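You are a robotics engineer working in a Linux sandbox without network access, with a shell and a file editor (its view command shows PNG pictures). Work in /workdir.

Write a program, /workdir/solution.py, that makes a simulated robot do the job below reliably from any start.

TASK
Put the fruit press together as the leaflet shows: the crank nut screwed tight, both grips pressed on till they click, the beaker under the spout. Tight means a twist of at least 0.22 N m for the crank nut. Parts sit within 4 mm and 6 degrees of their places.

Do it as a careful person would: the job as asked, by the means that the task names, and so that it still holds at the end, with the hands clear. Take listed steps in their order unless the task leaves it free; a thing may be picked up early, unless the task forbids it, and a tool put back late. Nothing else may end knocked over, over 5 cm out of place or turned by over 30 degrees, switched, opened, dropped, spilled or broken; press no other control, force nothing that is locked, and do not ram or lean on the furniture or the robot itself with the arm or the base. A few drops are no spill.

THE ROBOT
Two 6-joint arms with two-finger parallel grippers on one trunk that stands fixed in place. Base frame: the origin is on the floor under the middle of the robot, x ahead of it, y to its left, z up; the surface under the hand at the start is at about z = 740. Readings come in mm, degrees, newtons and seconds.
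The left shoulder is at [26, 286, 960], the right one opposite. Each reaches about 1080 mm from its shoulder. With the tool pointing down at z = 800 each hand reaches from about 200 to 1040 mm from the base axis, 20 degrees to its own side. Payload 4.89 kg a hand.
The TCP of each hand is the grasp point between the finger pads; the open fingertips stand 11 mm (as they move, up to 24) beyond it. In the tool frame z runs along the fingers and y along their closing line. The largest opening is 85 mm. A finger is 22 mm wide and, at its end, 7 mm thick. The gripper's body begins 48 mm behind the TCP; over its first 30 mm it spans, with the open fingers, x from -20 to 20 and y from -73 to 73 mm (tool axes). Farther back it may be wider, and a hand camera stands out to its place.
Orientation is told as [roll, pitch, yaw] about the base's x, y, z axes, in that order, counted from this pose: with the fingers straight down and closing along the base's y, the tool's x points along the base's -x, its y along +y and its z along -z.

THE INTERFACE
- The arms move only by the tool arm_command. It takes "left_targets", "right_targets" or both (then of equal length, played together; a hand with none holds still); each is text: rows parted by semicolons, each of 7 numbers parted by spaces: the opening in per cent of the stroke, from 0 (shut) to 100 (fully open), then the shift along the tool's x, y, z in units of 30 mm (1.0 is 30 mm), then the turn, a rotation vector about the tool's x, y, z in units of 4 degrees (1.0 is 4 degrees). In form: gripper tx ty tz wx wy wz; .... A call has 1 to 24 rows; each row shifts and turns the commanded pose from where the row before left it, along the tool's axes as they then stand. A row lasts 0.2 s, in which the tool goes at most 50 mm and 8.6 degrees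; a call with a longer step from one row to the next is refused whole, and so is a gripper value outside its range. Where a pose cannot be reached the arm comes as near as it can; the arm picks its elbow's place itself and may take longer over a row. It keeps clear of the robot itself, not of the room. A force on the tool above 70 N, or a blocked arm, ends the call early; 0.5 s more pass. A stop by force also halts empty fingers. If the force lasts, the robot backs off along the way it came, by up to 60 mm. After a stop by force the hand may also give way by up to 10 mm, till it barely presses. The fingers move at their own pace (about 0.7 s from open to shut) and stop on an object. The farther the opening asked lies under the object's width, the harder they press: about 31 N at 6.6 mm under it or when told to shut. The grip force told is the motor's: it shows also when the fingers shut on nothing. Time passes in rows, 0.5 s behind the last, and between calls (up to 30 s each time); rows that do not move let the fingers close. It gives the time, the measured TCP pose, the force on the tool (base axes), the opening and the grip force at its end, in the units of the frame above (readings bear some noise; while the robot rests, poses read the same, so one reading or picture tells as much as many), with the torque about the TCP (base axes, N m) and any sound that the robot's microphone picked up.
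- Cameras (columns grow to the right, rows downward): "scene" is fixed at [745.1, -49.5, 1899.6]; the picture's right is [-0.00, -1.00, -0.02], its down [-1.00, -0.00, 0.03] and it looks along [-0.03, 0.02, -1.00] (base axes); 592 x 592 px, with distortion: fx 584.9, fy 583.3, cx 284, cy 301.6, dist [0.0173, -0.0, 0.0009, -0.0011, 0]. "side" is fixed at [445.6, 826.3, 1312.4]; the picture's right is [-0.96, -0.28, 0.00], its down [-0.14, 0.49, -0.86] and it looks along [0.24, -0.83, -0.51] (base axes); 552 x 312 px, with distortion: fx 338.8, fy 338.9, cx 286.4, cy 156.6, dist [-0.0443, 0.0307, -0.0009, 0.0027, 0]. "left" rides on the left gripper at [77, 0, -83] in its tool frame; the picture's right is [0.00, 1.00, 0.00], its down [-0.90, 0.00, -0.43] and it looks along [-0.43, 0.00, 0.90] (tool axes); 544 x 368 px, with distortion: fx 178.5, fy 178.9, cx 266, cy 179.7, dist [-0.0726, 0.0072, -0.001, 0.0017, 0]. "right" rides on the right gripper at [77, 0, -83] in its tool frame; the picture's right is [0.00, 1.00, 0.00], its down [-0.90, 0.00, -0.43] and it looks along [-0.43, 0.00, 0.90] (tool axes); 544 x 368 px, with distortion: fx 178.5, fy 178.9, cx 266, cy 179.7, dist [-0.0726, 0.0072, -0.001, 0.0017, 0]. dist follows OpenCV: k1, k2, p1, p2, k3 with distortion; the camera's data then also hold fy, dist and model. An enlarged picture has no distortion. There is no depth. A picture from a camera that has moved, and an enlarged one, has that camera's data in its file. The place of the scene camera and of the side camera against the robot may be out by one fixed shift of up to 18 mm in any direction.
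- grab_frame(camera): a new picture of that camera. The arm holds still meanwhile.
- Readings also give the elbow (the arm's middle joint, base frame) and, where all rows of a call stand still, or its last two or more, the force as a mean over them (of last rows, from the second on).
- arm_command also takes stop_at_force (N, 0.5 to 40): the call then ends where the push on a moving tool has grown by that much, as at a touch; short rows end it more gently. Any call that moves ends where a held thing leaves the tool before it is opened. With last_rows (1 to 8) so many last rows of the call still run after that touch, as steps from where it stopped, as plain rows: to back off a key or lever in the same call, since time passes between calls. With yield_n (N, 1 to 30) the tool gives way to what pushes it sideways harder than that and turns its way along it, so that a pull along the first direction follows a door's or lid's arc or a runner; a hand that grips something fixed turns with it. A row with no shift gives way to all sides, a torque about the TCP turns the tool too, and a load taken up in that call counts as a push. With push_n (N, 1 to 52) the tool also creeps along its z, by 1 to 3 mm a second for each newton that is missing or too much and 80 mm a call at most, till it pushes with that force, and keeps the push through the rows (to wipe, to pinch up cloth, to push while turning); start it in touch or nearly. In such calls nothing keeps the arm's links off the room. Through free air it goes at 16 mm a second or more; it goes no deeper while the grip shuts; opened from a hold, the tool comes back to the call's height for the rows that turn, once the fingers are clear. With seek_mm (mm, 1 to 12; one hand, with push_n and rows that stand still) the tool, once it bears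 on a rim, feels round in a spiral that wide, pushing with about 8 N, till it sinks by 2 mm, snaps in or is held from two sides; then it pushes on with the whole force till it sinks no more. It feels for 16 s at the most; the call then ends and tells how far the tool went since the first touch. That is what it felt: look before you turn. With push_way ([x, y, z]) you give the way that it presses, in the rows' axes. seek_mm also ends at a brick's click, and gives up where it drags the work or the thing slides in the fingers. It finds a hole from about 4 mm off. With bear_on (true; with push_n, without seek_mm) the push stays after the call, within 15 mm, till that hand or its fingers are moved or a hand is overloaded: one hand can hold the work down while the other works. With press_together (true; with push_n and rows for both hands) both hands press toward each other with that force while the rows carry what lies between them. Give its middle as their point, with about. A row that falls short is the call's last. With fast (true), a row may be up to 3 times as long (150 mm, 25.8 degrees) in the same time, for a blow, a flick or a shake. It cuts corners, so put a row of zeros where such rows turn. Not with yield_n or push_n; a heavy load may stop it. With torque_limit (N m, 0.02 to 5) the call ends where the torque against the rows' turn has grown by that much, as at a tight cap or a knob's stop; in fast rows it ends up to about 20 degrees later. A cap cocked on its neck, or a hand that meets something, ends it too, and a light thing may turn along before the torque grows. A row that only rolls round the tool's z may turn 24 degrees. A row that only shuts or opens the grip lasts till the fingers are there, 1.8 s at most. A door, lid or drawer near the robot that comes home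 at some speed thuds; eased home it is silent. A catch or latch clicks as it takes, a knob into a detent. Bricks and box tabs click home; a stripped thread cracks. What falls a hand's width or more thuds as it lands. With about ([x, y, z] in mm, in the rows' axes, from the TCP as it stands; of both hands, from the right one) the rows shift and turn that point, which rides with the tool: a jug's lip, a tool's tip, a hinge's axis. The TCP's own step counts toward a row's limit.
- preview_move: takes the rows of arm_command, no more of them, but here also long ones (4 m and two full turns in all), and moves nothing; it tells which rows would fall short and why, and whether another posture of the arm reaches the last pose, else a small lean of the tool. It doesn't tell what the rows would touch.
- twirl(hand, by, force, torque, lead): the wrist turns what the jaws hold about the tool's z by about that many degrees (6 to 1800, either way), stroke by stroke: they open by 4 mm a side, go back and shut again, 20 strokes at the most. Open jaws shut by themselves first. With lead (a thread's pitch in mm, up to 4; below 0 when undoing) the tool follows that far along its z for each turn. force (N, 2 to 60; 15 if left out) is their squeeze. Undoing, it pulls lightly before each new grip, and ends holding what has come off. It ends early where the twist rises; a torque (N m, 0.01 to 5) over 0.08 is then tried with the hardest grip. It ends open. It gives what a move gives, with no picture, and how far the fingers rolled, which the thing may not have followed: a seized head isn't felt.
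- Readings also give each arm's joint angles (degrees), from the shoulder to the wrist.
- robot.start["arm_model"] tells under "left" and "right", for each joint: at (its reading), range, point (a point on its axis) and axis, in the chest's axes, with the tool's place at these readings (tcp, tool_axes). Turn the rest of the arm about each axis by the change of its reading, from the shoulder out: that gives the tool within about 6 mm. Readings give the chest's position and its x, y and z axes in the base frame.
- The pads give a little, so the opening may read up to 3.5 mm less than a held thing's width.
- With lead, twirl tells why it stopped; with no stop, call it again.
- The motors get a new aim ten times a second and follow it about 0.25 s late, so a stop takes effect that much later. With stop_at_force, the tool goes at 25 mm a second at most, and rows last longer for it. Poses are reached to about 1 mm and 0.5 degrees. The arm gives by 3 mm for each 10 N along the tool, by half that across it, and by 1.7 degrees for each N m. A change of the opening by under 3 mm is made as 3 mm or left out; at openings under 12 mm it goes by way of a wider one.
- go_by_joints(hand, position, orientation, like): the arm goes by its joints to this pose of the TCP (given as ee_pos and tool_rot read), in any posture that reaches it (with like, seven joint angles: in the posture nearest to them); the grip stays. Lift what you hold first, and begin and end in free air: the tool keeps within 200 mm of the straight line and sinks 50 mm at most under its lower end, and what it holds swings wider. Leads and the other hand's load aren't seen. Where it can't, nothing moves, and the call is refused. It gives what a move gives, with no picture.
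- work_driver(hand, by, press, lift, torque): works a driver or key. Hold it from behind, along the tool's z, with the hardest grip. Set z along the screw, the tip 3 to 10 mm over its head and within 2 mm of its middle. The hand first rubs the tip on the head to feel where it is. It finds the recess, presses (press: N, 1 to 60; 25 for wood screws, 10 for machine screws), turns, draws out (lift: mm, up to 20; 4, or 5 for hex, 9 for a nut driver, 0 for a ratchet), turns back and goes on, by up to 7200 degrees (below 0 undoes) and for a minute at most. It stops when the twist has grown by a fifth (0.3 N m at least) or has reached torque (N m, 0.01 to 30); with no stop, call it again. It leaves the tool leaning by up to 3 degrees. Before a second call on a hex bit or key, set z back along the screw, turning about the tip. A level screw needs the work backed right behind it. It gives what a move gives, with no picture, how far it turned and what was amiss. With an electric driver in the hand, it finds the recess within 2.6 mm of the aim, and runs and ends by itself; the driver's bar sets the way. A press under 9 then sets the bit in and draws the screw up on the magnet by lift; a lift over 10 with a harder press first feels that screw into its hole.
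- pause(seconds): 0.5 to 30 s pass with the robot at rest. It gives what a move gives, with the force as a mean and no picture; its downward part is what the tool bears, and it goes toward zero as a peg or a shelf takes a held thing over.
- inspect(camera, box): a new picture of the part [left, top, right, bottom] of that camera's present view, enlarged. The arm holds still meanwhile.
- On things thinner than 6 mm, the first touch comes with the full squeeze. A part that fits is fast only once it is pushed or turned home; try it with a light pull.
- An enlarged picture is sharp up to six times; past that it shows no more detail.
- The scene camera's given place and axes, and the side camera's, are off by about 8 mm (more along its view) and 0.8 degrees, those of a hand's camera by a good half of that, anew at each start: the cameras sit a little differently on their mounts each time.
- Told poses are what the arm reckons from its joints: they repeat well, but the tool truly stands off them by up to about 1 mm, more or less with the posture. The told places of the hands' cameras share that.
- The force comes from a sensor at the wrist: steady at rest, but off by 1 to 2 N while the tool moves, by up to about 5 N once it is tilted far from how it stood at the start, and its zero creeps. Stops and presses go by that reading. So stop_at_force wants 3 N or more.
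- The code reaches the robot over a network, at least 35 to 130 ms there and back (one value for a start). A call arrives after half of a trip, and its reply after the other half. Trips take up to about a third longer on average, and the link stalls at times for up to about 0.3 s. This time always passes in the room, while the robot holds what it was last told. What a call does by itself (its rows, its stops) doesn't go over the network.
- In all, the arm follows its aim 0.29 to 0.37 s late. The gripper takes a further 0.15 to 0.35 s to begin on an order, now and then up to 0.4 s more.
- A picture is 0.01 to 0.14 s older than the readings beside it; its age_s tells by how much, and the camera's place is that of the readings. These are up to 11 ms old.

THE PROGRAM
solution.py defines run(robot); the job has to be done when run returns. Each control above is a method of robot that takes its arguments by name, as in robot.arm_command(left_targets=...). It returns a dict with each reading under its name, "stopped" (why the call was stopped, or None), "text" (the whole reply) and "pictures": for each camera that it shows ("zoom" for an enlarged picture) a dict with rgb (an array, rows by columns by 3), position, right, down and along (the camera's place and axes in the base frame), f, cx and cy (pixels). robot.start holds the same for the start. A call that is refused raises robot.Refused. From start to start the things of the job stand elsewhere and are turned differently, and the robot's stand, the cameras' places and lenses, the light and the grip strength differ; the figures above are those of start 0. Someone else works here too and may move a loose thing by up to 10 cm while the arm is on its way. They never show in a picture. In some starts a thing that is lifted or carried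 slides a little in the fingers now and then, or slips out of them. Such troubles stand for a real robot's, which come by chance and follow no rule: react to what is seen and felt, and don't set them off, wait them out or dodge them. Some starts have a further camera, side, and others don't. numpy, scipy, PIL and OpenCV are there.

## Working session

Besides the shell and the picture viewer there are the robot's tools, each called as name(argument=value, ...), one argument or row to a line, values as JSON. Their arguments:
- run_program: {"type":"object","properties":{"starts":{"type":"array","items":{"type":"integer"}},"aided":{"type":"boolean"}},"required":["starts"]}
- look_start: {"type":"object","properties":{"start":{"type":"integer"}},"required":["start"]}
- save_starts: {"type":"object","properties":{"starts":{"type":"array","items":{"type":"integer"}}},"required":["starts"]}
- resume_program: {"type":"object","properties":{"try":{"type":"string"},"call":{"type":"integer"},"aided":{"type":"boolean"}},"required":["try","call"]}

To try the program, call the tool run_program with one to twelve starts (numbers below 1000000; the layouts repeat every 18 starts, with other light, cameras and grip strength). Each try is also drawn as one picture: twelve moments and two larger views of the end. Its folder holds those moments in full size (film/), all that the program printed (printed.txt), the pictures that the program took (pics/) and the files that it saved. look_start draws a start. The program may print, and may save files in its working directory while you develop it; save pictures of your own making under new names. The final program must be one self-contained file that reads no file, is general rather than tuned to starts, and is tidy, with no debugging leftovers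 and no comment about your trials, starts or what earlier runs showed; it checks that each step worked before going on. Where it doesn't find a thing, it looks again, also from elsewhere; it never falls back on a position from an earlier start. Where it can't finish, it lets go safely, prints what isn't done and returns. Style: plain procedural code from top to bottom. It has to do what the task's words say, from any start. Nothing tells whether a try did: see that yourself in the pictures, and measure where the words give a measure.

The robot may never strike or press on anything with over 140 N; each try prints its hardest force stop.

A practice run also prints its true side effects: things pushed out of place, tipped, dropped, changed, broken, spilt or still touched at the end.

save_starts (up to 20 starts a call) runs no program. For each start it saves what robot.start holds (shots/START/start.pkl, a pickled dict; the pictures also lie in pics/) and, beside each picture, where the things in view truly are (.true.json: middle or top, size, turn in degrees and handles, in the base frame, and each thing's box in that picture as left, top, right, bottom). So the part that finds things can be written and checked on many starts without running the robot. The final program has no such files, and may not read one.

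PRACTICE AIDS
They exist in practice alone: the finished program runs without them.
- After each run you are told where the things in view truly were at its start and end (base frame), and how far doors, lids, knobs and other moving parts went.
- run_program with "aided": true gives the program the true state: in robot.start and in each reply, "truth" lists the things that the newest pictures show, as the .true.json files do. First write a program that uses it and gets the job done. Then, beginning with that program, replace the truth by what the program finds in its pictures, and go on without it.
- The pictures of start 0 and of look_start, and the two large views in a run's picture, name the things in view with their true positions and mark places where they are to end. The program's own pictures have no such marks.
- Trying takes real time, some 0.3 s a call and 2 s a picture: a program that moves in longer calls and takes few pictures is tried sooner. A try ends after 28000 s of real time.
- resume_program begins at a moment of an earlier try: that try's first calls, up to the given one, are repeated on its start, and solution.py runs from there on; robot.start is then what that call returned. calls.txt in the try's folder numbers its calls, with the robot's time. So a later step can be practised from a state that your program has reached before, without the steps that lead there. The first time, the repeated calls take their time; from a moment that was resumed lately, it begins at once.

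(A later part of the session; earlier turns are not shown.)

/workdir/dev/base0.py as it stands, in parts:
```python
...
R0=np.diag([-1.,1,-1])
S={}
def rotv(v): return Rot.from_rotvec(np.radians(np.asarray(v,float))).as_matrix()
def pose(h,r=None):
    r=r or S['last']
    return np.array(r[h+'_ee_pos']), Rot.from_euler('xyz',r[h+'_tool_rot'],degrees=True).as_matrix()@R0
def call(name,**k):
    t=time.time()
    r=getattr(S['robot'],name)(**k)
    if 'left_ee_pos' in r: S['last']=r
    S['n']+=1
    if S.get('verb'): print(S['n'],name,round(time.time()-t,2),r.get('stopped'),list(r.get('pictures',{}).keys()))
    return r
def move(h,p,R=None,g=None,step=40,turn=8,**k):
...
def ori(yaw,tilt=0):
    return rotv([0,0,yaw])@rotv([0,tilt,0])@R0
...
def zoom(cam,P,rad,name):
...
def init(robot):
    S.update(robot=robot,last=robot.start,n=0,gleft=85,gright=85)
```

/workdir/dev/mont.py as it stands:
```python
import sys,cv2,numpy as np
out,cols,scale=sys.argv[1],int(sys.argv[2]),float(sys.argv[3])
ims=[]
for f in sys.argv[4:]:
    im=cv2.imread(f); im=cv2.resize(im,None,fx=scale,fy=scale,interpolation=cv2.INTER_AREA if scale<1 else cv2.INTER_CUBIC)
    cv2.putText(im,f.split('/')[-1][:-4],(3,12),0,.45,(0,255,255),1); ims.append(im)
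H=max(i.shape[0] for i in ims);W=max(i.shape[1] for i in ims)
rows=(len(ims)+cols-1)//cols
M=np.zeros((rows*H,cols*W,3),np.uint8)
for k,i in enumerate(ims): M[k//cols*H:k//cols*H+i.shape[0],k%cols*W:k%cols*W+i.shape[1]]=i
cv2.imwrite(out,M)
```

View /workdir/tmp/b.png

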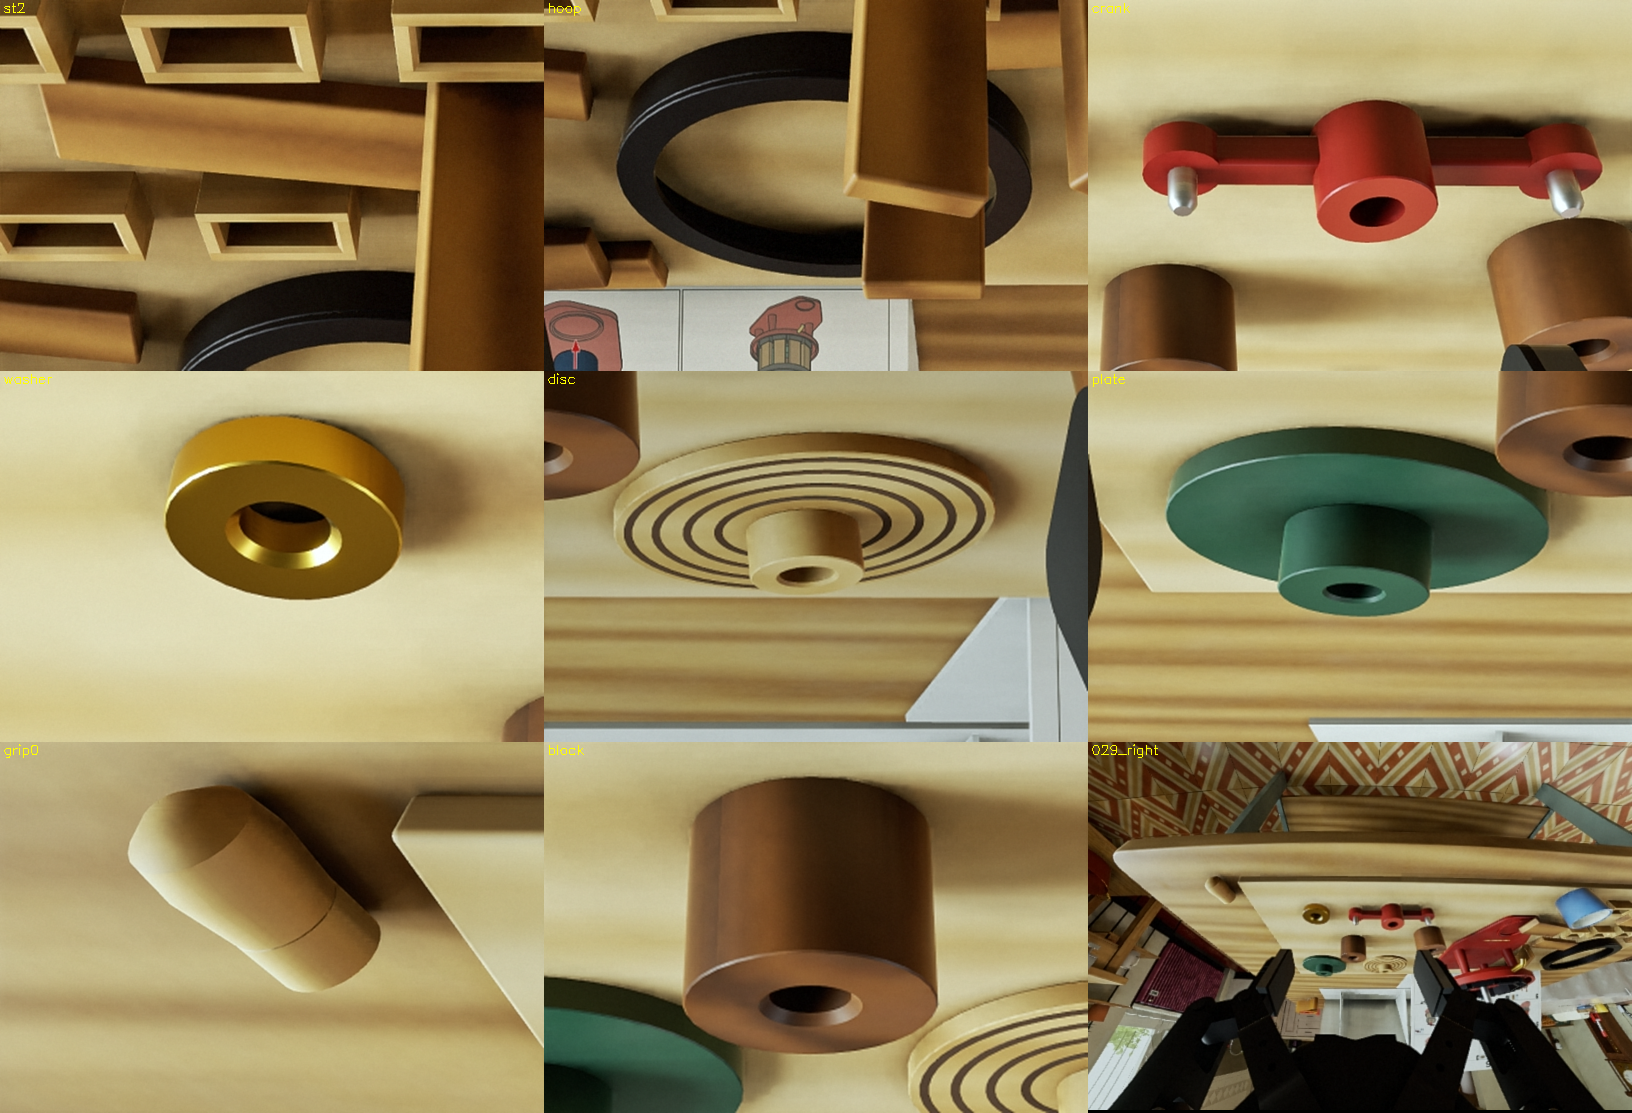

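```bash
cd /workdir; df -h . | tail -1; cat > dev/kin.py <<'EOF'
import numpy as np
from scipy.spatial.transform import Rotation
def turn(v): return Rotation.from_rotvec(np.radians(np.asarray(v,float))).as_matrix()
MIRROR={'right':np.diag([1.,1,1,1]),'left':np.diag([1.,-1,1,1])}
def forward(hand,q):
    q=np.radians(np.asarray(q,float)); c,s=np.cos,np.sin
    f=np.array([c(q[0]),s(q[0]),0]); n=np.array([-s(q[0]),c(q[0]),0]); up=np.array([0,0,1.])
    sh=np.array([60,-420,960.])+138*n
    el=sh+425*(s(q[1])*f+c(q[1])*up)
    w1=el-131*n+392*(s(q[1]+q[2])*f+c(q[1]+q[2])*up)
    ph=q[1]+q[2]-q[3]
    a=c(ph)*f-s(ph)*up; d=-s(ph)*f-c(ph)*up
    w=w1+127*n+100*a
    z=s(q[4])*d+c(q[4])*n
    y0=np.cross(z,-a)
    x=c(q[5])*(-a)+s(q[5])*y0
    T=np.eye(4); T[:3,0]=x; T[:3,1]=np.cross(z,x); T[:3,2]=z; T[:3,3]=w+242*z
    return MIRROR[hand]@T@MIRROR[hand]
if __name__=='__main__':
    for h,q,p in [('right',[6.6,11.0,91.7,102.8,90,6.5],[604.5,-222.5,1048.8]),('left',[14.2,4.6,87.3,91.9,90,14.2],[536.9,160.7,1128.6]),('left',[35.2,27.2,103.8,165.3,111.5,28.4],0),('left',[19.0,44.7,41.6,86.0,90.0,-41.2],0)]:
        T=forward(h,q); print(T[:3,3].round(1),p,Rotation.from_matrix(T[:3,:3]@np.diag([-1,1,-1])).as_euler('xyz',degrees=True).round(1))
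EOF
python3 dev/kin.py
cat dev/base0.py > solution.py; cat >> solution.py <<'EOF'
def show(h,tag):
    r=S['last']; print(tag,r['time'],r[h+'_ee_pos'],r[h+'_tool_rot'],r[h+'_joint angles'],r[h+'_force'],r[h+'_opening'],r[h+'_grasp_force'])
def run(robot):
    init(robot)
    t=time.time()
    move('right',[560,-150,1000],ori(0)); show('right','a')
    for i in range(2): call('arm_command',right_targets='100 0 0 0 0 0 0'); show('right','zero')
    call('pause',seconds=1); show('right','pause')
    for i in range(3): move('right',[560,-150,1000],ori(0)); show('right','corr')
    for i in range(3): call('arm_command',right_targets='100 0.01 0 0 0 0 0'); show('right','.3')
    move('right',[560,-100,1000],ori(0),step=5); show('right','slow')
    move('right',[500,-150,1000],ori(0)); show('right','fast')
    call('pause',seconds=1); show('right','pause')
    move('left',[500,250,1000],ori(0)@np.eye(3)); 
    move('left',[560,150,1020],rotv([0,0,-80])@rotv([0,-60,0])@R0); show('left','look')
    for g in (85,31,10,0):
        move('right',[500,-150,1000],ori(0),g=g); call('pause',seconds=1); show('right',f'g{g}')
        zoom('left',[500,-150,1060],110,f'side{g}')
        zoom('right',[500,-150,1000],50,f'own{g}')
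    for g in (85,50,31,10):
        move('right',[500,-150,1000],ori(-90),g=g); call('pause',seconds=1); show('right',f'g{g}')
        zoom('left',[500,-150,1060],110,f'front{g}')
    move('right',[500,-150,1000],ori(90)); zoom('left',[500,-150,1060],110,f'cam')
    print(time.time()-t, t)
EOF
```

```text
/dev/vda        252G  1.5G   80G   2% /
[ 604.8 -222.1 1049.2] [604.5, -222.5, 1048.8] [ 0.  -0.1  0.1]
[ 536.9  161.1 1128.6] [536.9, 160.7, 1128.6] [-0.  0.  0.]
[605.6 -20.3 951.2] 0 [ -0.1 -39.8  -0. ]
[ 762.3   36.5 1044.9] 0 [ -0.2   0.2 -60.2]
```

run_program(
  starts=[0],
)

```text
start 0: the program ran to its end; ended at 56 s after 45 calls; force stops 0; side effects: none; picture: runs/004_start0/film.png
truly, at the start (base frame, mm): drain disc middle [845.0, -220.0, 762.0], turned -90.0 degrees; pressing plate middle [845.0, -370.0, 765.0], turned -90.0 degrees; packing block middle [695.0, -167.0, 770.0], turned -46.0 degrees; packing block middle [725.0, -300.0, 770.0], turned -90.0 degrees; thrust washer middle [635.0, -356.0, 757.0], turned -130.0 degrees; oak stave middle [633.0, 356.0, 807.0], turned -125.0 degrees; oak stave middle [664.0, 37.0, 763.0], turned 162.0 degrees; oak stave middle [648.0, 247.0, 757.0], turned -8.0 degrees; oak stave middle [735.0, 133.0, 757.0], turned 169.0 degrees; oak stave middle [793.0, 99.0, 767.0], turned 173.0 degrees; oak stave middle [710.0, 376.0, 757.0], turned 4.0 degrees; oak stave middle [682.0, 308.0, 807.0], turned -90.0 degrees; oak stave middle [632.0, 308.0, 807.0], turned -111.0 degrees; oak stave middle [891.0, 125.0, 757.0], turned -178.0 degrees; oak stave middle [870.0, 106.0, 766.0], turned -174.0 degrees; iron hoop middle [796.0, 266.0, 761.0], turned -83.0 degrees
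truly, at the end (base frame, mm): drain disc middle [845.0, -220.0, 762.0], turned -90.0 degrees; pressing plate middle [845.0, -370.0, 765.0], turned -90.0 degrees; packing block middle [695.0, -167.0, 770.0], turned -46.0 degrees; packing block middle [725.0, -300.0, 770.0], turned -90.0 degrees; thrust washer middle [635.0, -356.0, 757.0], turned -130.0 degrees; oak stave middle [633.0, 356.0, 807.0], turned -125.0 degrees; oak stave middle [664.0, 37.0, 763.0], turned 162.0 degrees; oak stave middle [648.0, 247.0, 757.0], turned -8.0 degrees; oak stave middle [735.0, 133.0, 757.0], turned 169.0 degrees; oak stave middle [793.0, 99.0, 767.0], turned 173.0 degrees; oak stave middle [710.0, 376.0, 757.0], turned 4.0 degrees; oak stave middle [682.0, 308.0, 807.0], turned -90.0 degrees; oak stave middle [632.0, 308.0, 807.0], turned -111.0 degrees; oak stave middle [891.0, 125.0, 757.0], turned -178.0 degrees; oak stave middle [870.0, 106.0, 766.0], turned -174.0 degrees; iron hoop middle [796.0, 266.0, 761.0], turned -83.0 degrees
 11.4, 0.0, 98.6, 110.1, 90.0, 14.7] [0.7, -0.5, -0.8] 85.2 0.1
zero 3.3 [560.2, -149.5, 1000.2] [0.0, 0.0, 0.0] [14.8, 11.4, 0.0, 98.6, 110.1, 90.0, 14.8] [0.5, -0.2, -0.6] 85.2 0.0
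pause 4.9 [560.2, -149.5, 1000.2] [0.0, 0.0, 0.0] [14.8, 11.4, 0.0, 98.6, 110.1, 90.0, 14.8] [0.4, -0.4, -1.1] 85.2 0.2
corr 5.9 [560.1, -150.3, 999.3] [0.0, -0.1, 0.0] [14.7, 11.4, 0.0, 98.8, 110.2, 90.0, 14.7] [-0.2, 0.0, -0.5] 85.2 0.0
corr 6.9 [560.0, -150.3, 1000.4] [0.0, 0.0, 0.0] [14.7, 11.4, 0.0, 98.6, 110.0, 90.0, 14.7] [-0.2, -0.6, -0.3] 85.2 0.0
corr 7.8 [560.1, -150.3, 1000.5] [0.0, 0.0, 0.0] [14.7, 11.4, 0.0, 98.6, 110.0, 90.0, 14.7] [-0.3, -0.3, -0.4] 85.2 0.0
.3 8.8 [559.2, -149.4, 1000.1] [0.0, -0.1, 0.0] [14.8, 11.4, 0.0, 98.8, 110.2, 90.0, 14.8] [-0.4, -0.5, -0.9] 85.2 0.1
.3 9.8 [559.3, -149.5, 1000.2] [0.0, 0.0, 0.0] [14.8, 11.4, 0.0, 98.8, 110.2, 90.0, 14.8] [-0.3, -0.3, -0.7] 85.2 0.0
.3 10.8 [558.6, -149.6, 1000.0] [0.0, -0.1, 0.0] [14.8, 11.2, 0.0, 98.9, 110.2, 90.0, 14.8] [0.1, -0.4, -0.7] 85.2 0.1
slow 13.6 [559.4, -99.7, 999.9] [0.0, 0.0, 0.0] [19.7, 14.7, 0.0, 94.5, 109.3, 90.1, 19.6] [-0.4, -0.1, -0.4] 85.2 0.1
fast 14.7 [500.4, -150.1, 1000.3] [0.1, -0.2, 0.0] [16.5, 4.4, 0.0, 106.8, 111.4, 89.9, 16.4] [-0.4, 0.3, -0.9] 85.2 0.1
pause 16.3 [500.6, -149.9, 1000.2] [0.0, 0.0, 0.0] [16.5, 4.5, 0.0, 106.6, 111.2, 90.0, 16.5] [0.0, 0.3, -0.7] 85.2 0.0
look 21.5 [560.2, 150.0, 1019.4] [0.5, -60.2, -80.2] [-8.8, 5.8, 0.0, 123.3, 131.9, 29.9, -87.2] [-2.7, 0.4, 2.0] 85.2 0.2
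g85 24.1 [499.5, -149.8, 1000.3] [0.0, 0.0, 0.0] [16.5, 4.4, 0.0, 106.8, 111.2, 90.0, 16.5] [0.0, 0.8, -0.7] 85.2 0.0
g31 27.7 [499.9, -149.9, 999.4] [0.0, 0.2, 0.0] [16.5, 4.6, 0.0, 106.6, 111.0, 89.9, 16.5] [0.3, 0.3, 0.4] 31.2 0.0
g10 31.3 [500.0, -149.9, 1000.5] [0.0, 0.2, 0.0] [16.5, 4.5, 0.0, 106.5, 110.8, 89.9, 16.5] [0.0, 0.0, -0.7] 9.9 0.0
g0 34.8 [499.8, -150.9, 999.3] [0.0, -0.3, 0.0] [16.4, 4.3, 0.0, 107.0, 111.6, 90.1, 16.4] [-0.1, 0.2, -0.5] 0.0 24.4
g85 39.8 [500.9, -149.5, 1000.9] [-0.1, -0.2, -89.9] [16.6, 4.6, 0.0, 106.4, 110.9, 90.2, 106.6] [0.2, -0.4, -0.5] 85.2 0.0
g50 43.2 [499.5, -149.4, 999.7] [-0.1, 0.3, -89.9] [16.4, 4.4, 0.0, 106.8, 111.2, 89.7, 106.4] [-0.5, -0.2, -1.1] 50.4 0.1
g31 46.5 [499.7, -150.3, 1000.7] [-0.1, -0.2, -89.9] [16.6, 4.4, 0.0, 106.6, 110.9, 90.2, 106.5] [-0.7, 0.0, -0.4] 31.2 0.1
g10 49.9 [500.6, -150.2, 999.8] [-0.1, -0.2, -89.9] [16.5, 4.6, 0.0, 106.6, 111.0, 90.2, 106.5] [-0.7, 0.2, 0.2] 10.5 0.1
70.81593084335327 1798748236.9858954
```

```bash
cd /workdir/runs/004_start0; python3 ../../dev/mont.py ../../tmp/a.png 3 1 side85.png side10.png cam.png front85.png front31.png front10.png own85.png own31.png own10.png; python3 - <<'EOF'
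import pickle,glob,numpy as np
np.set_printoptions(precision=4,suppress=True,linewidth=200)
for f in sorted(glob.glob('own*.pkl'))+sorted(glob.glob('../003_start0/b*.pkl'))+['side85.pkl','front85.pkl']:
    z=pickle.load(open(f,'rb')); p,R=z['pose']
    print(f,z['cam'],(R.T@(z['position']-p)).round(2),R.T@z['along'],R.T@z['right'],z['f'],z['cx'],z['cy'])
EOF
```

```text
own0.pkl right [ 76.86  -0.1  -83.6 ] [-0.4314  0.0019  0.9022] [-0.0002  1.     -0.0022] 365.1 268.9 58.2
own10.pkl right [ 77.09  -0.3  -83.33] [-0.4313  0.0014  0.9023] [-0.0001  1.     -0.0017] 369.0 273.7 61.5
own31.pkl right [ 76.99  -0.5  -83.23] [-0.4313  0.0014  0.9023] [-0.0004  1.     -0.0018] 365.3 273.7 59.1
own85.pkl right [ 77.1  -0.5 -83.2] [-0.4321  0.0012  0.9018] [-0.0002  1.     -0.0014] 368.8 273.7 59.2
../003_start0/base0.pkl left [ 76.52   0.62 -82.74] [-0.4287  0.0017  0.9035] [-0.0008  1.     -0.0022] 492.4 271.5 185.8
../003_start0/base1.pkl left [ 76.82   0.37 -83.73] [-0.4287 -0.0007  0.9034] [-0.0012  1.0001  0.0002] 449.8 291.0 225.8
../003_start0/base2.pkl left [ 76.25   0.26 -83.45] [-0.4318  0.0009  0.902 ] [-0.002   1.     -0.0019] 492.2 271.3 182.7
../003_start0/base3.pkl left [ 76.32   0.46 -83.37] [-0.4318  0.0006  0.9019] [-0.0026  1.     -0.0018] 788.7 270.5 457.8
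../003_start0/base4.pkl left [ 76.26   0.46 -83.45] [-0.4319  0.0002  0.9018] [-0.003   1.     -0.0016] 958.6 269.7 -89.5
../003_start0/base5.pkl left [ 76.19   0.56 -83.53] [-0.4319 -0.      0.9018] [-0.0031  1.     -0.0014] 1267.5 272.3 104.6
../003_start0/beaker.pkl left [ 76.19   0.56 -83.53] [-0.4318 -0.0001  0.9019] [-0.0031  1.     -0.0014] 600.5 97.4 569.9
../003_start0/block.pkl right [ 76.62  -0.32 -83.37] [-0.4308 -0.0001  0.9025] [-0.0015  1.     -0.0005] 1720.3 272.4 -88.5
side85.pkl left [ 76.42   0.43 -83.34] [-0.4283 -0.0011  0.9036] [-0.0024  1.0001  0.0001] 614.8 463.3 28.1
front85.pkl left [ 76.42   0.53 -83.32] [-0.4282 -0.0011  0.9036] [-0.0024  1.      0.0002] 614.8 463.3 28.1
```

View /workdir/tmp/a.png

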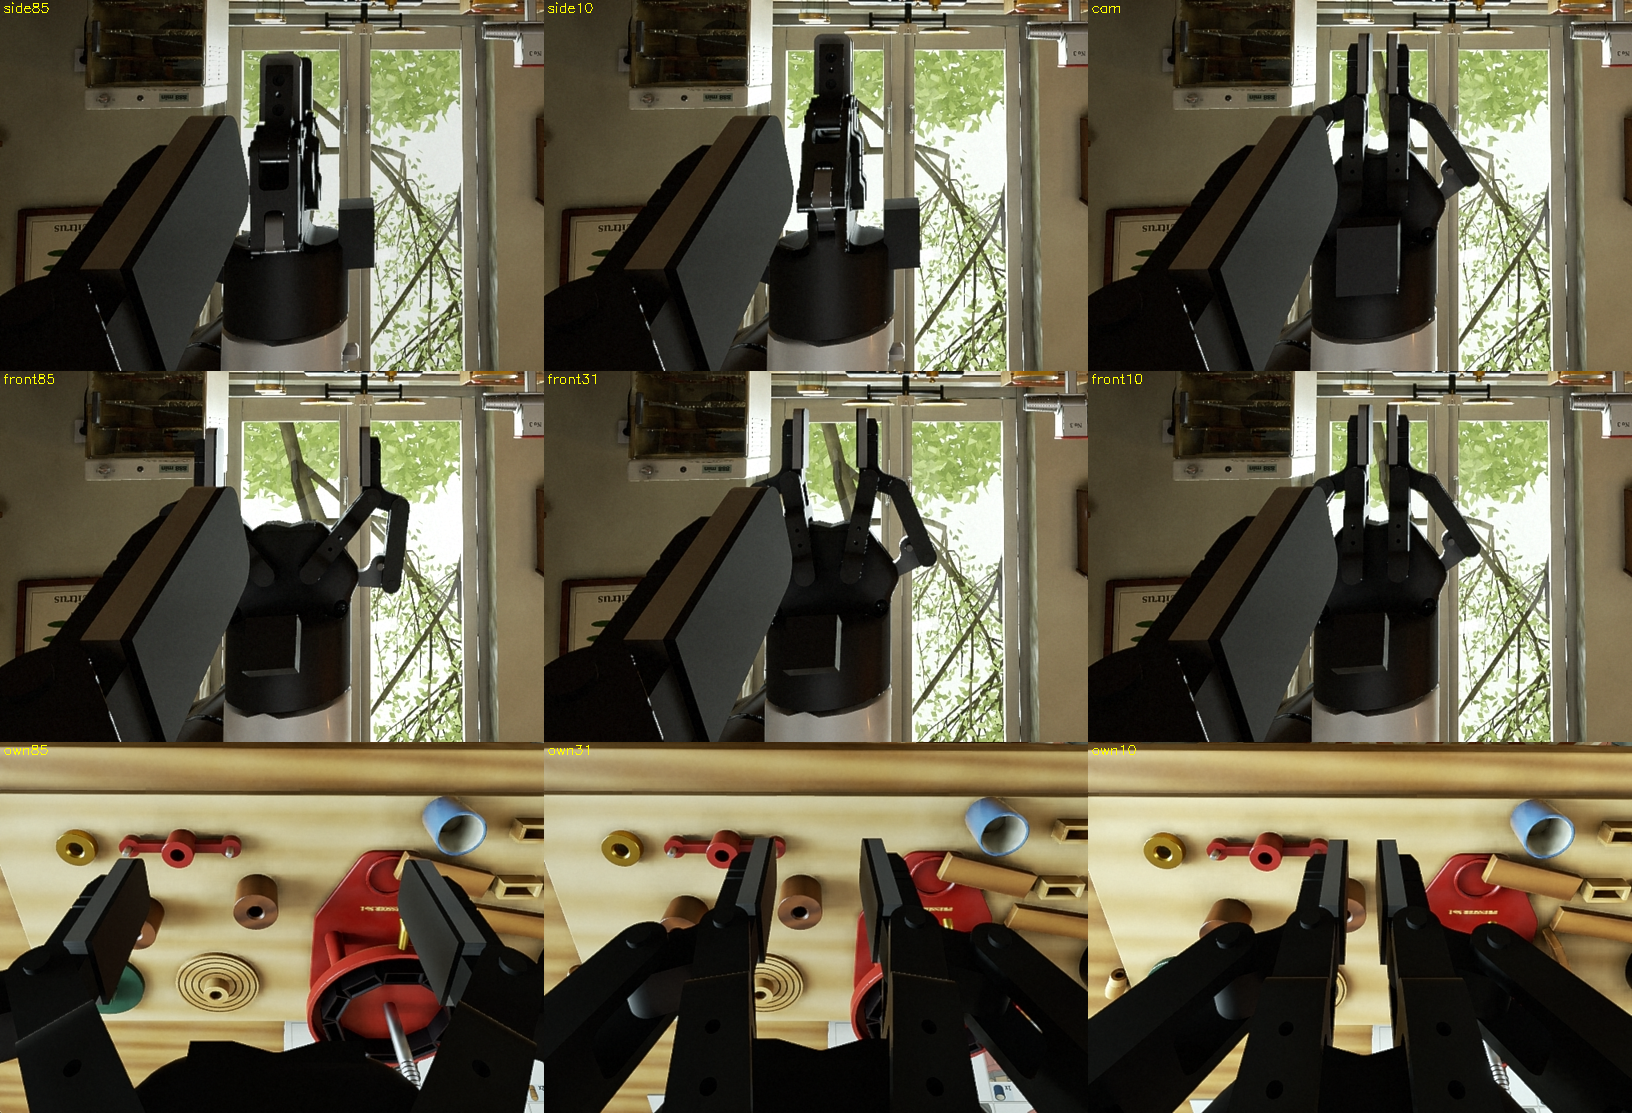

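```bash
cd /workdir; python3 - <<'EOF'
import pickle,numpy as np
np.set_printoptions(precision=1,suppress=True)
def hit(z,u,v,p0,n):
    d=z['along']+z['right']*(u-z['cx'])/z['f']+z['down']*(v-z['cy'])/z['f']
    return z['position']+d*((np.array(p0)-z['position'])@n)/(d@np.array(n))
z=pickle.load(open('runs/004_start0/side85.pkl','rb'))
n=np.array([0,1.,0]);p=np.array([499.5,-149.8,1000.3])
for nm,u,v,y in [('camA',339,208,18),('camB',374,208,18),('camC',374,267,18),('bodyL',224,300,0),('bodyR',347,300,0),('tipL',261,55,49),('tipR',300,55,49),('knL',251,170,65),('knR',304,170,65)]:
    print(nm,(hit(z,u,v,p+n*y,n)-p)*[-1,1,-1])
for g,p,pts in [(85,[500.9,-149.5,1000.9],[(361,58,11),(372,58,11),(380,66,8),(381,113,8),(362,113,11),(409,132,12),(400,222,12),(384,116,12),(300,150,20),(349,300,0),(226,300,0),(242,302,-0)]),(31,[499.7,-150.3,1000.7],[(312,38,11),(324,38,11),(333,48,8),(333,96,8),(362,110,12),(393,186,12)]),(10,[500.6,-150.2,999.8],[(301,34,11),(312,34,11),(322,45,8),(322,94,8),(350,108,12),(392,176,12)])]:
    z=pickle.load(open(f'runs/004_start0/front{g}.pkl','rb'));p=np.array(p)
    print(g,[tuple(((hit(z,u,v,p+n*y,n)-p)*[1,1,-1])[[0,2]].round(1).tolist()) for u,v,y in pts])
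z=pickle.load(open('shots/2/start.pkl','rb'))['pictures']['scene']
z2=pickle.load(open('shots/3/start.pkl','rb'))['pictures']['scene']
for zz in (760,800): print(hit(z,128,103,[0,0,zz],[0,0,1]),hit(z,226,590,[0,0,zz],[0,0,1]),hit(z,8,130,[0,0,zz],[0,0,1]),hit(z,60,357,[0,0,zz],[0,0,1]),'|',hit(z2,440,110,[0,0,zz],[0,0,1]),hit(z2,5,205,[0,0,zz],[0,0,1]),hit(z2,220,72,[0,0,zz],[0,0,1]))
EOF
```

```text
camA [-34.4  18.  -74.3]
camB [-55.6  18.  -75.2]
camC [ -55.8   18.  -110.7]
bodyL [  34.4    0.  -130.3]
bodyR [ -39.7    0.  -135.4]
tipL [ 8.8 49.  18.1]
tipR [-12.4  49.   18.1]
knL [ 10.4  65.  -43.1]
knR [-16.7  65.  -43.9]
85 [(45.8, 18.1), (52.8, 18.1), (58.0, 13.1), (58.8, -17.0), (46.7, -16.7), (76.4, -29.1), (70.8, -85.1), (60.5, -18.7), (9.7, -37.8), (39.6, -134.7), (-34.5, -129.6), (-25.1, -131.5)]
31 [(17.6, 31.1), (25.1, 31.2), (30.7, 24.9), (31.0, -5.8), (49.3, -14.7), (69.1, -63.1)]
10 [(8.8, 32.1), (15.5, 32.1), (21.6, 25.4), (22.0, -5.7), (39.5, -14.5), (66.0, -57.7)]
[139.9 586.2 760. ] [ 142.7 -550.9  760. ] [-155.7  582.3  760. ] [-121.    13.6  760. ] | [159.1 486.2 760. ] [ 148.4 -568.9  760. ] [-99.   -9.4 760. ]
[147.6 560.9 800. ] [ 150.3 -536.7  800. ] [-137.7  557.1  800. ] [-104.2    8.2  800. ] | [187.9 463.2 800. ] [ 177.6 -551.7  800. ] [-60.3 -13.5 800. ]
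```

```bash
mkdir -p /workdir/src; cd /workdir/src; cat > 10_math.py <<'EOF'
import itertools
from types import SimpleNamespace as Record

import cv2
import numpy as np
from scipy import ndimage
from scipy.optimize import least_squares
from scipy.spatial.transform import Rotation

# Lengths are in mm, angles in degrees, poses are 4 x 4 matrices in the base frame.
HANDS = ("left", "right")
OTHER = {"left": "right", "right": "left"}
X, Y, Z = np.eye(3)
POINTING_DOWN = np.diag([-1.0, 1.0, -1.0, 1.0])

state = Record()


# ---------------------------------------------------------------- geometry

def unit(v):
    return v / np.maximum(np.linalg.norm(v, axis=-1, keepdims=True), 1e-9)


def shift(*v):
    T = np.eye(4)
    T[:3, 3] = v if len(v) == 3 else v[0]
    return T


def turn(axis, angle=1.0):
    T = np.eye(4)
    T[:3, :3] = Rotation.from_rotvec(np.asarray(axis, float) * angle, degrees=True).as_matrix()
    return T


def frame(origin, z, x=X):
    """The pose at origin with its z axis along z and its x axis as near to x as can be."""
    z = unit(np.asarray(z, float))
    y = np.cross(z, x)
    y = unit(y if np.linalg.norm(y) > 1e-3 else np.cross(z, np.roll(x, 1) + [0.1, 0.2, 0.3]))
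    T = shift(origin)
    T[:3, :3] = np.stack([np.cross(y, z), y, z], 1)
    return T


def inv(T):
    return np.linalg.inv(T)


def apply(T, points):
    return points @ T[:3, :3].T + T[:3, 3]


def twist(v):
    """A small motion as a pose: three shifts and a rotation vector."""
    return shift(v[:3]) @ turn(v[3:])


def untwist(T):
    return np.r_[T[:3, 3], Rotation.from_matrix(T[:3, :3]).as_rotvec(degrees=True)]


def apart(A, B):
    """Distance and angle between two poses."""
    v = untwist(inv(A) @ B)
    return np.linalg.norm(v[:3]), np.linalg.norm(v[3:])


def slope(axis):
    """Angle between an axis and straight up."""
    return np.degrees(np.arccos(np.clip(axis[2], -1, 1)))


def heading(v):
    return np.degrees(np.arctan2(v[1], v[0]))


def box(T, half):
    return Record(pose=T, back=inv(T), half=np.asarray(half, float), bore=None, reach=np.linalg.norm(half))


def tube(T, radius, low, high, bore=0.0):
    T = T @ shift(0, 0, (low + high) / 2)
    half = np.array([radius, radius, (high - low) / 2])
    return Record(pose=T, back=inv(T), half=half, bore=bore, reach=np.hypot(radius, half[2]))


def moved(solids, T):
    return [Record(**{**vars(s), "pose": T @ s.pose, "back": s.back @ inv(T)}) for s in solids]


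def distance(solids, points):
    """Signed distance from each point to the nearest of the solids."""
    best = np.full(points.shape[:-1], 1e3)
    for s in solids:
        p = apply(s.back, points)
        if s.bore is None:
            d = np.abs(p) - s.half
        else:
            r = np.hypot(p[..., 0], p[..., 1])
            side = np.maximum(r - s.half[0], s.bore - r) if s.bore else r - s.half[0]
            d = np.stack([side, np.abs(p[..., 2]) - s.half[2]], -1)
        best = np.minimum(best, np.sqrt((np.maximum(d, 0) ** 2).sum(-1)) + np.minimum(d.max(-1), 0))
    return best


def near(solids, point, radius):
    return [s for s in solids if np.linalg.norm(s.pose[:3, 3] - point) < radius + s.reach]

EOF
cat > 20_arm.py <<'EOF'

# ---------------------------------------------------------------- the robot's body

MIRROR = {"right": np.diag([1.0, 1, 1, 1]), "left": np.diag([1.0, -1, 1, 1])}
ARM_FOOT = np.array([60.0, -420.0, 960.0])
JOINT_LOW = np.array([-110, -60, 14, -40, 14, -168.0])
JOINT_HIGH = np.array([110, 100, 157, 225, 166, 168.0])
JOINT_COST = np.array([1.5, 1.5, 1.0, 0.8, 0.8, 0.5])
PARKED = np.array([-48.0, -5.0, 100.0, 95.0, 90.0, -48.0])
TRUNK = [box(shift(0, 0, 760), [155, 570, 45]), tube(shift(-60, 0, 0), 45, 800, 1700)]
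TABLE_TOP = 740.0


def arm_points(hand, q):
    """Tool pose and the corners of the arm's links at the joint angles q."""
    s, c = np.sin(np.radians(q)), np.cos(np.radians(q))
    ahead, across = np.array([c[0], s[0], 0]), np.array([-s[0], c[0], 0])
    fore, pitch = np.radians(q[1] + q[2]), np.radians(q[1] + q[2] - q[3])
    shoulder = ARM_FOOT + 138 * across
    elbow = shoulder + 425 * (s[1] * ahead + c[1] * Z)
    inner_elbow = elbow - 131 * across
    wrist = inner_elbow + 392 * (np.sin(fore) * ahead + np.cos(fore) * Z)
    out, down = np.cos(pitch) * ahead - np.sin(pitch) * Z, -np.sin(pitch) * ahead - np.cos(pitch) * Z
    knuckle = wrist + 127 * across
    centre = knuckle + 100 * out
    z = s[4] * down + c[4] * across
    T = frame(centre + 242 * z, z, -c[5] * out - s[5] * np.cross(z, out))
    corners = np.array([shoulder, elbow, inner_elbow, wrist, knuckle, centre])
    return MIRROR[hand] @ T @ MIRROR[hand], apply(MIRROR[hand], corners)


def joints_for(hand, T):
    """Joint angles of the elbow-up posture at a tool pose, or None if it is out of easy reach."""
    T = MIRROR[hand] @ T @ MIRROR[hand]
    x, z = T[:3, 0], T[:3, 2]
    centre = T[:3, 3] - 242 * z - ARM_FOOT
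    span = np.hypot(centre[0], centre[1])
    if span < 200:
        return None
    pan = np.arctan2(centre[1], centre[0]) - np.arcsin(134 / span)
    ahead, across = np.array([np.cos(pan), np.sin(pan), 0]), np.array([-np.sin(pan), np.cos(pan), 0])
    pitch = np.arctan2(-z @ ahead, -z[2])
    out = np.cos(pitch) * ahead - np.sin(pitch) * Z
    r, h = centre @ ahead - 100 * np.cos(pitch), centre[2] + 100 * np.sin(pitch)
    bend = np.arccos(np.clip((r * r + h * h - 425**2 - 392**2) / (2 * 425 * 392), -1, 1))
    lift = np.arctan2(r, h) - np.arctan2(392 * np.sin(bend), 425 + 392 * np.cos(bend))
    roll = np.arctan2(-x @ np.cross(z, out), -x @ out)
    q = np.degrees([pan, lift, bend, lift + bend - pitch, np.arccos(np.clip(z @ across, -1, 1)), roll])
    return q if np.all(q > JOINT_LOW) and np.all(q < JOINT_HIGH) else None


def finger_tip(opening):
    """How far the fingertips stand beyond the TCP."""
    return 24.2 - 13.2 * (max(opening - 6, 0) / 79) ** 2.2


def balls_along(a, b, radius, count):
    return np.c_[np.linspace(a, b, count), np.full(count, float(radius))]


def finger_balls(opening):
    """Both finger ends as small balls (x, y, z, radius) in the tool frame."""
    tip, gap = finger_tip(opening), opening / 2
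    rows = [balls_along([-8, gap + 3.6, tip - back], [8, gap + 3.6, tip - back], 3.6, 5) for back in (3.2, 8)]
    rows += [balls_along([-5, gap + 6.3, tip - back], [5, gap + 6.3, tip - back], 6.3, 3) for back in range(12, 37, 6)]
    one = np.vstack(rows)
    return np.vstack([one, one * [1, -1, 1, 1]])


def hand_balls(opening):
    """The gripper behind its finger ends, and the camera, as balls in the tool frame."""
    tip, gap = finger_tip(opening), opening / 2
    rows = [balls_along([x, gap + 9, tip - 43], [1.3 * x, 14, -66], 8, 5) for x in (-9, 9)]
    rows += [balls_along([x, gap + 23, tip - 50], [x, 60, -62 - 0.3 * opening], 10, 5) for x in (-5, 5)]
    rows += [balls_along([0, 10, -68], [0, 50, -80], 20, 3), balls_along([48, 8, -93], [48, 8, -108], 16, 2)]
    one = np.vstack(rows)
    return np.vstack([one, one * [1, -1, 1, 1], balls_along([0, 0, -108], [0, 0, -250], 43, 6), [66, 0, -88, 12]])


def placed_balls(T, balls):
    return np.c_[apply(T, balls[:, :3]), balls[:, 3]]


def link_balls(hand, q):
    """Upper arm (8 balls), forearm (10) and wrist as balls in the base frame."""
    shoulder, elbow, inner_elbow, wrist, knuckle, centre = arm_points(hand, q)[1]
    return np.vstack([balls_along(shoulder, elbow, 62, 8), balls_along(inner_elbow, wrist, 50, 10),
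                      balls_along(wrist, knuckle, 50, 3), balls_along(knuckle, centre, 52, 3)])


def body_balls(hand, q, opening):
    T = arm_points(hand, q)[0]
    return np.vstack([link_balls(hand, q), placed_balls(T, np.vstack([hand_balls(opening), finger_balls(opening)]))])


def gap_between(a, b):
    return (np.linalg.norm(a[:, None, :3] - b[None, :, :3], axis=2) - a[:, None, 3] - b[None, :, 3]).min()


def gap_to(solids, balls):
    """Smallest gap between the balls and the solids or the table."""
    middle = balls[:, :3].mean(0)
    solids = near(solids, middle, np.linalg.norm(balls[:, :3] - middle, axis=1).max() + 80)
    return (np.minimum(distance(solids, balls[:, :3]), balls[:, 2] - TABLE_TOP) - balls[:, 3]).min()

EOF
cat > /workdir/dev/t_ik.py <<'EOF'
exec(open('/workdir/src/10_math.py').read()+open('/workdir/src/20_arm.py').read())
rng=np.random.default_rng(0)
for h in HANDS:
  for i in range(5):
    q=rng.uniform(JOINT_LOW,JOINT_HIGH); T,_=arm_points(h,q); print(q.round(),joints_for(h,T))
print(arm_points('left',[35.2,27.2,103.8,165.3,111.5,28.4])[0].round(2), arm_points('right',PARKED))
EOF
python3 /workdir/dev/t_ik.py
```

```text
[ 30. -17.  20. -36. 138. 139.] None
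[  23.   57.   92.  208.  138. -167.] [  23.45987067   56.71944976   91.73837378  207.7941923   138.00974023
 -167.07986394]
[ 79. -55. 118.   7. 145.  14.] None
[-44.   8.  18.  -7. 116.  49.] [-44.06338408   7.62995539  18.04971297  -7.06493173 115.93491103
  49.45567589]
[ 25.   1. 157. 220. 118.  51.] [ 25.38472453   1.38840868 156.60102082 219.92136478 118.20238164
  50.55431683]
[ 41.   2.  33. 151.  94. -64.] [ 41.45828073   2.22742784  33.31880022 151.19441015  93.85385702
 -63.75872981]
[ -3.  82. 148.  55. 101. -60.] None
[ 21.  -6.  70. 196.  49.  41.] [ 20.74600664  -5.93420392  70.00151708 195.92270328  48.52795422
  41.39088061]
[ -92.   73.  127.   23.  147. -148.] [ -91.51662441   73.22306362  126.55505797   23.43290239  147.22560308
 -148.32114031]
[ -36.  -36.   78.  171.   49. -151.] None
[[-7.7000e-01  0.0000e+00  6.4000e-01  6.0556e+02]
 [ 0.0000e+00  1.0000e+00 -0.0000e+00 -2.0300e+01]
 [-6.4000e-01 -0.0000e+00 -7.7000e-01  9.5117e+02]
 [ 0.0000e+00  0.0000e+00  0.0000e+00  1.0000e+00]] (array([[-1.00000000e+00, -1.86442993e-33,  4.55044966e-17,
         4.63010143e+02],
       [ 0.00000000e+00,  1.00000000e+00,  4.09724328e-17,
        -6.67328251e+02],
       [-4.55044966e-17,  4.09724328e-17, -1.00000000e+00,
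         1.10721770e+03],
       [ 0.00000000e+00,  0.00000000e+00,  0.00000000e+00,
         1.00000000e+00]]), array([[ 162.55398592, -327.65997632,  960.        ],
       [ 137.76859154, -300.13300715, 1383.38274669],
       [  40.41661941, -387.78911658, 1383.38274669],
       [ 301.71768946, -677.99335512, 1349.21769553],
       [ 396.0970823 , -593.01376812, 1349.21769553],
       [ 463.01014293, -667.32825066, 1349.21769553]]))
```

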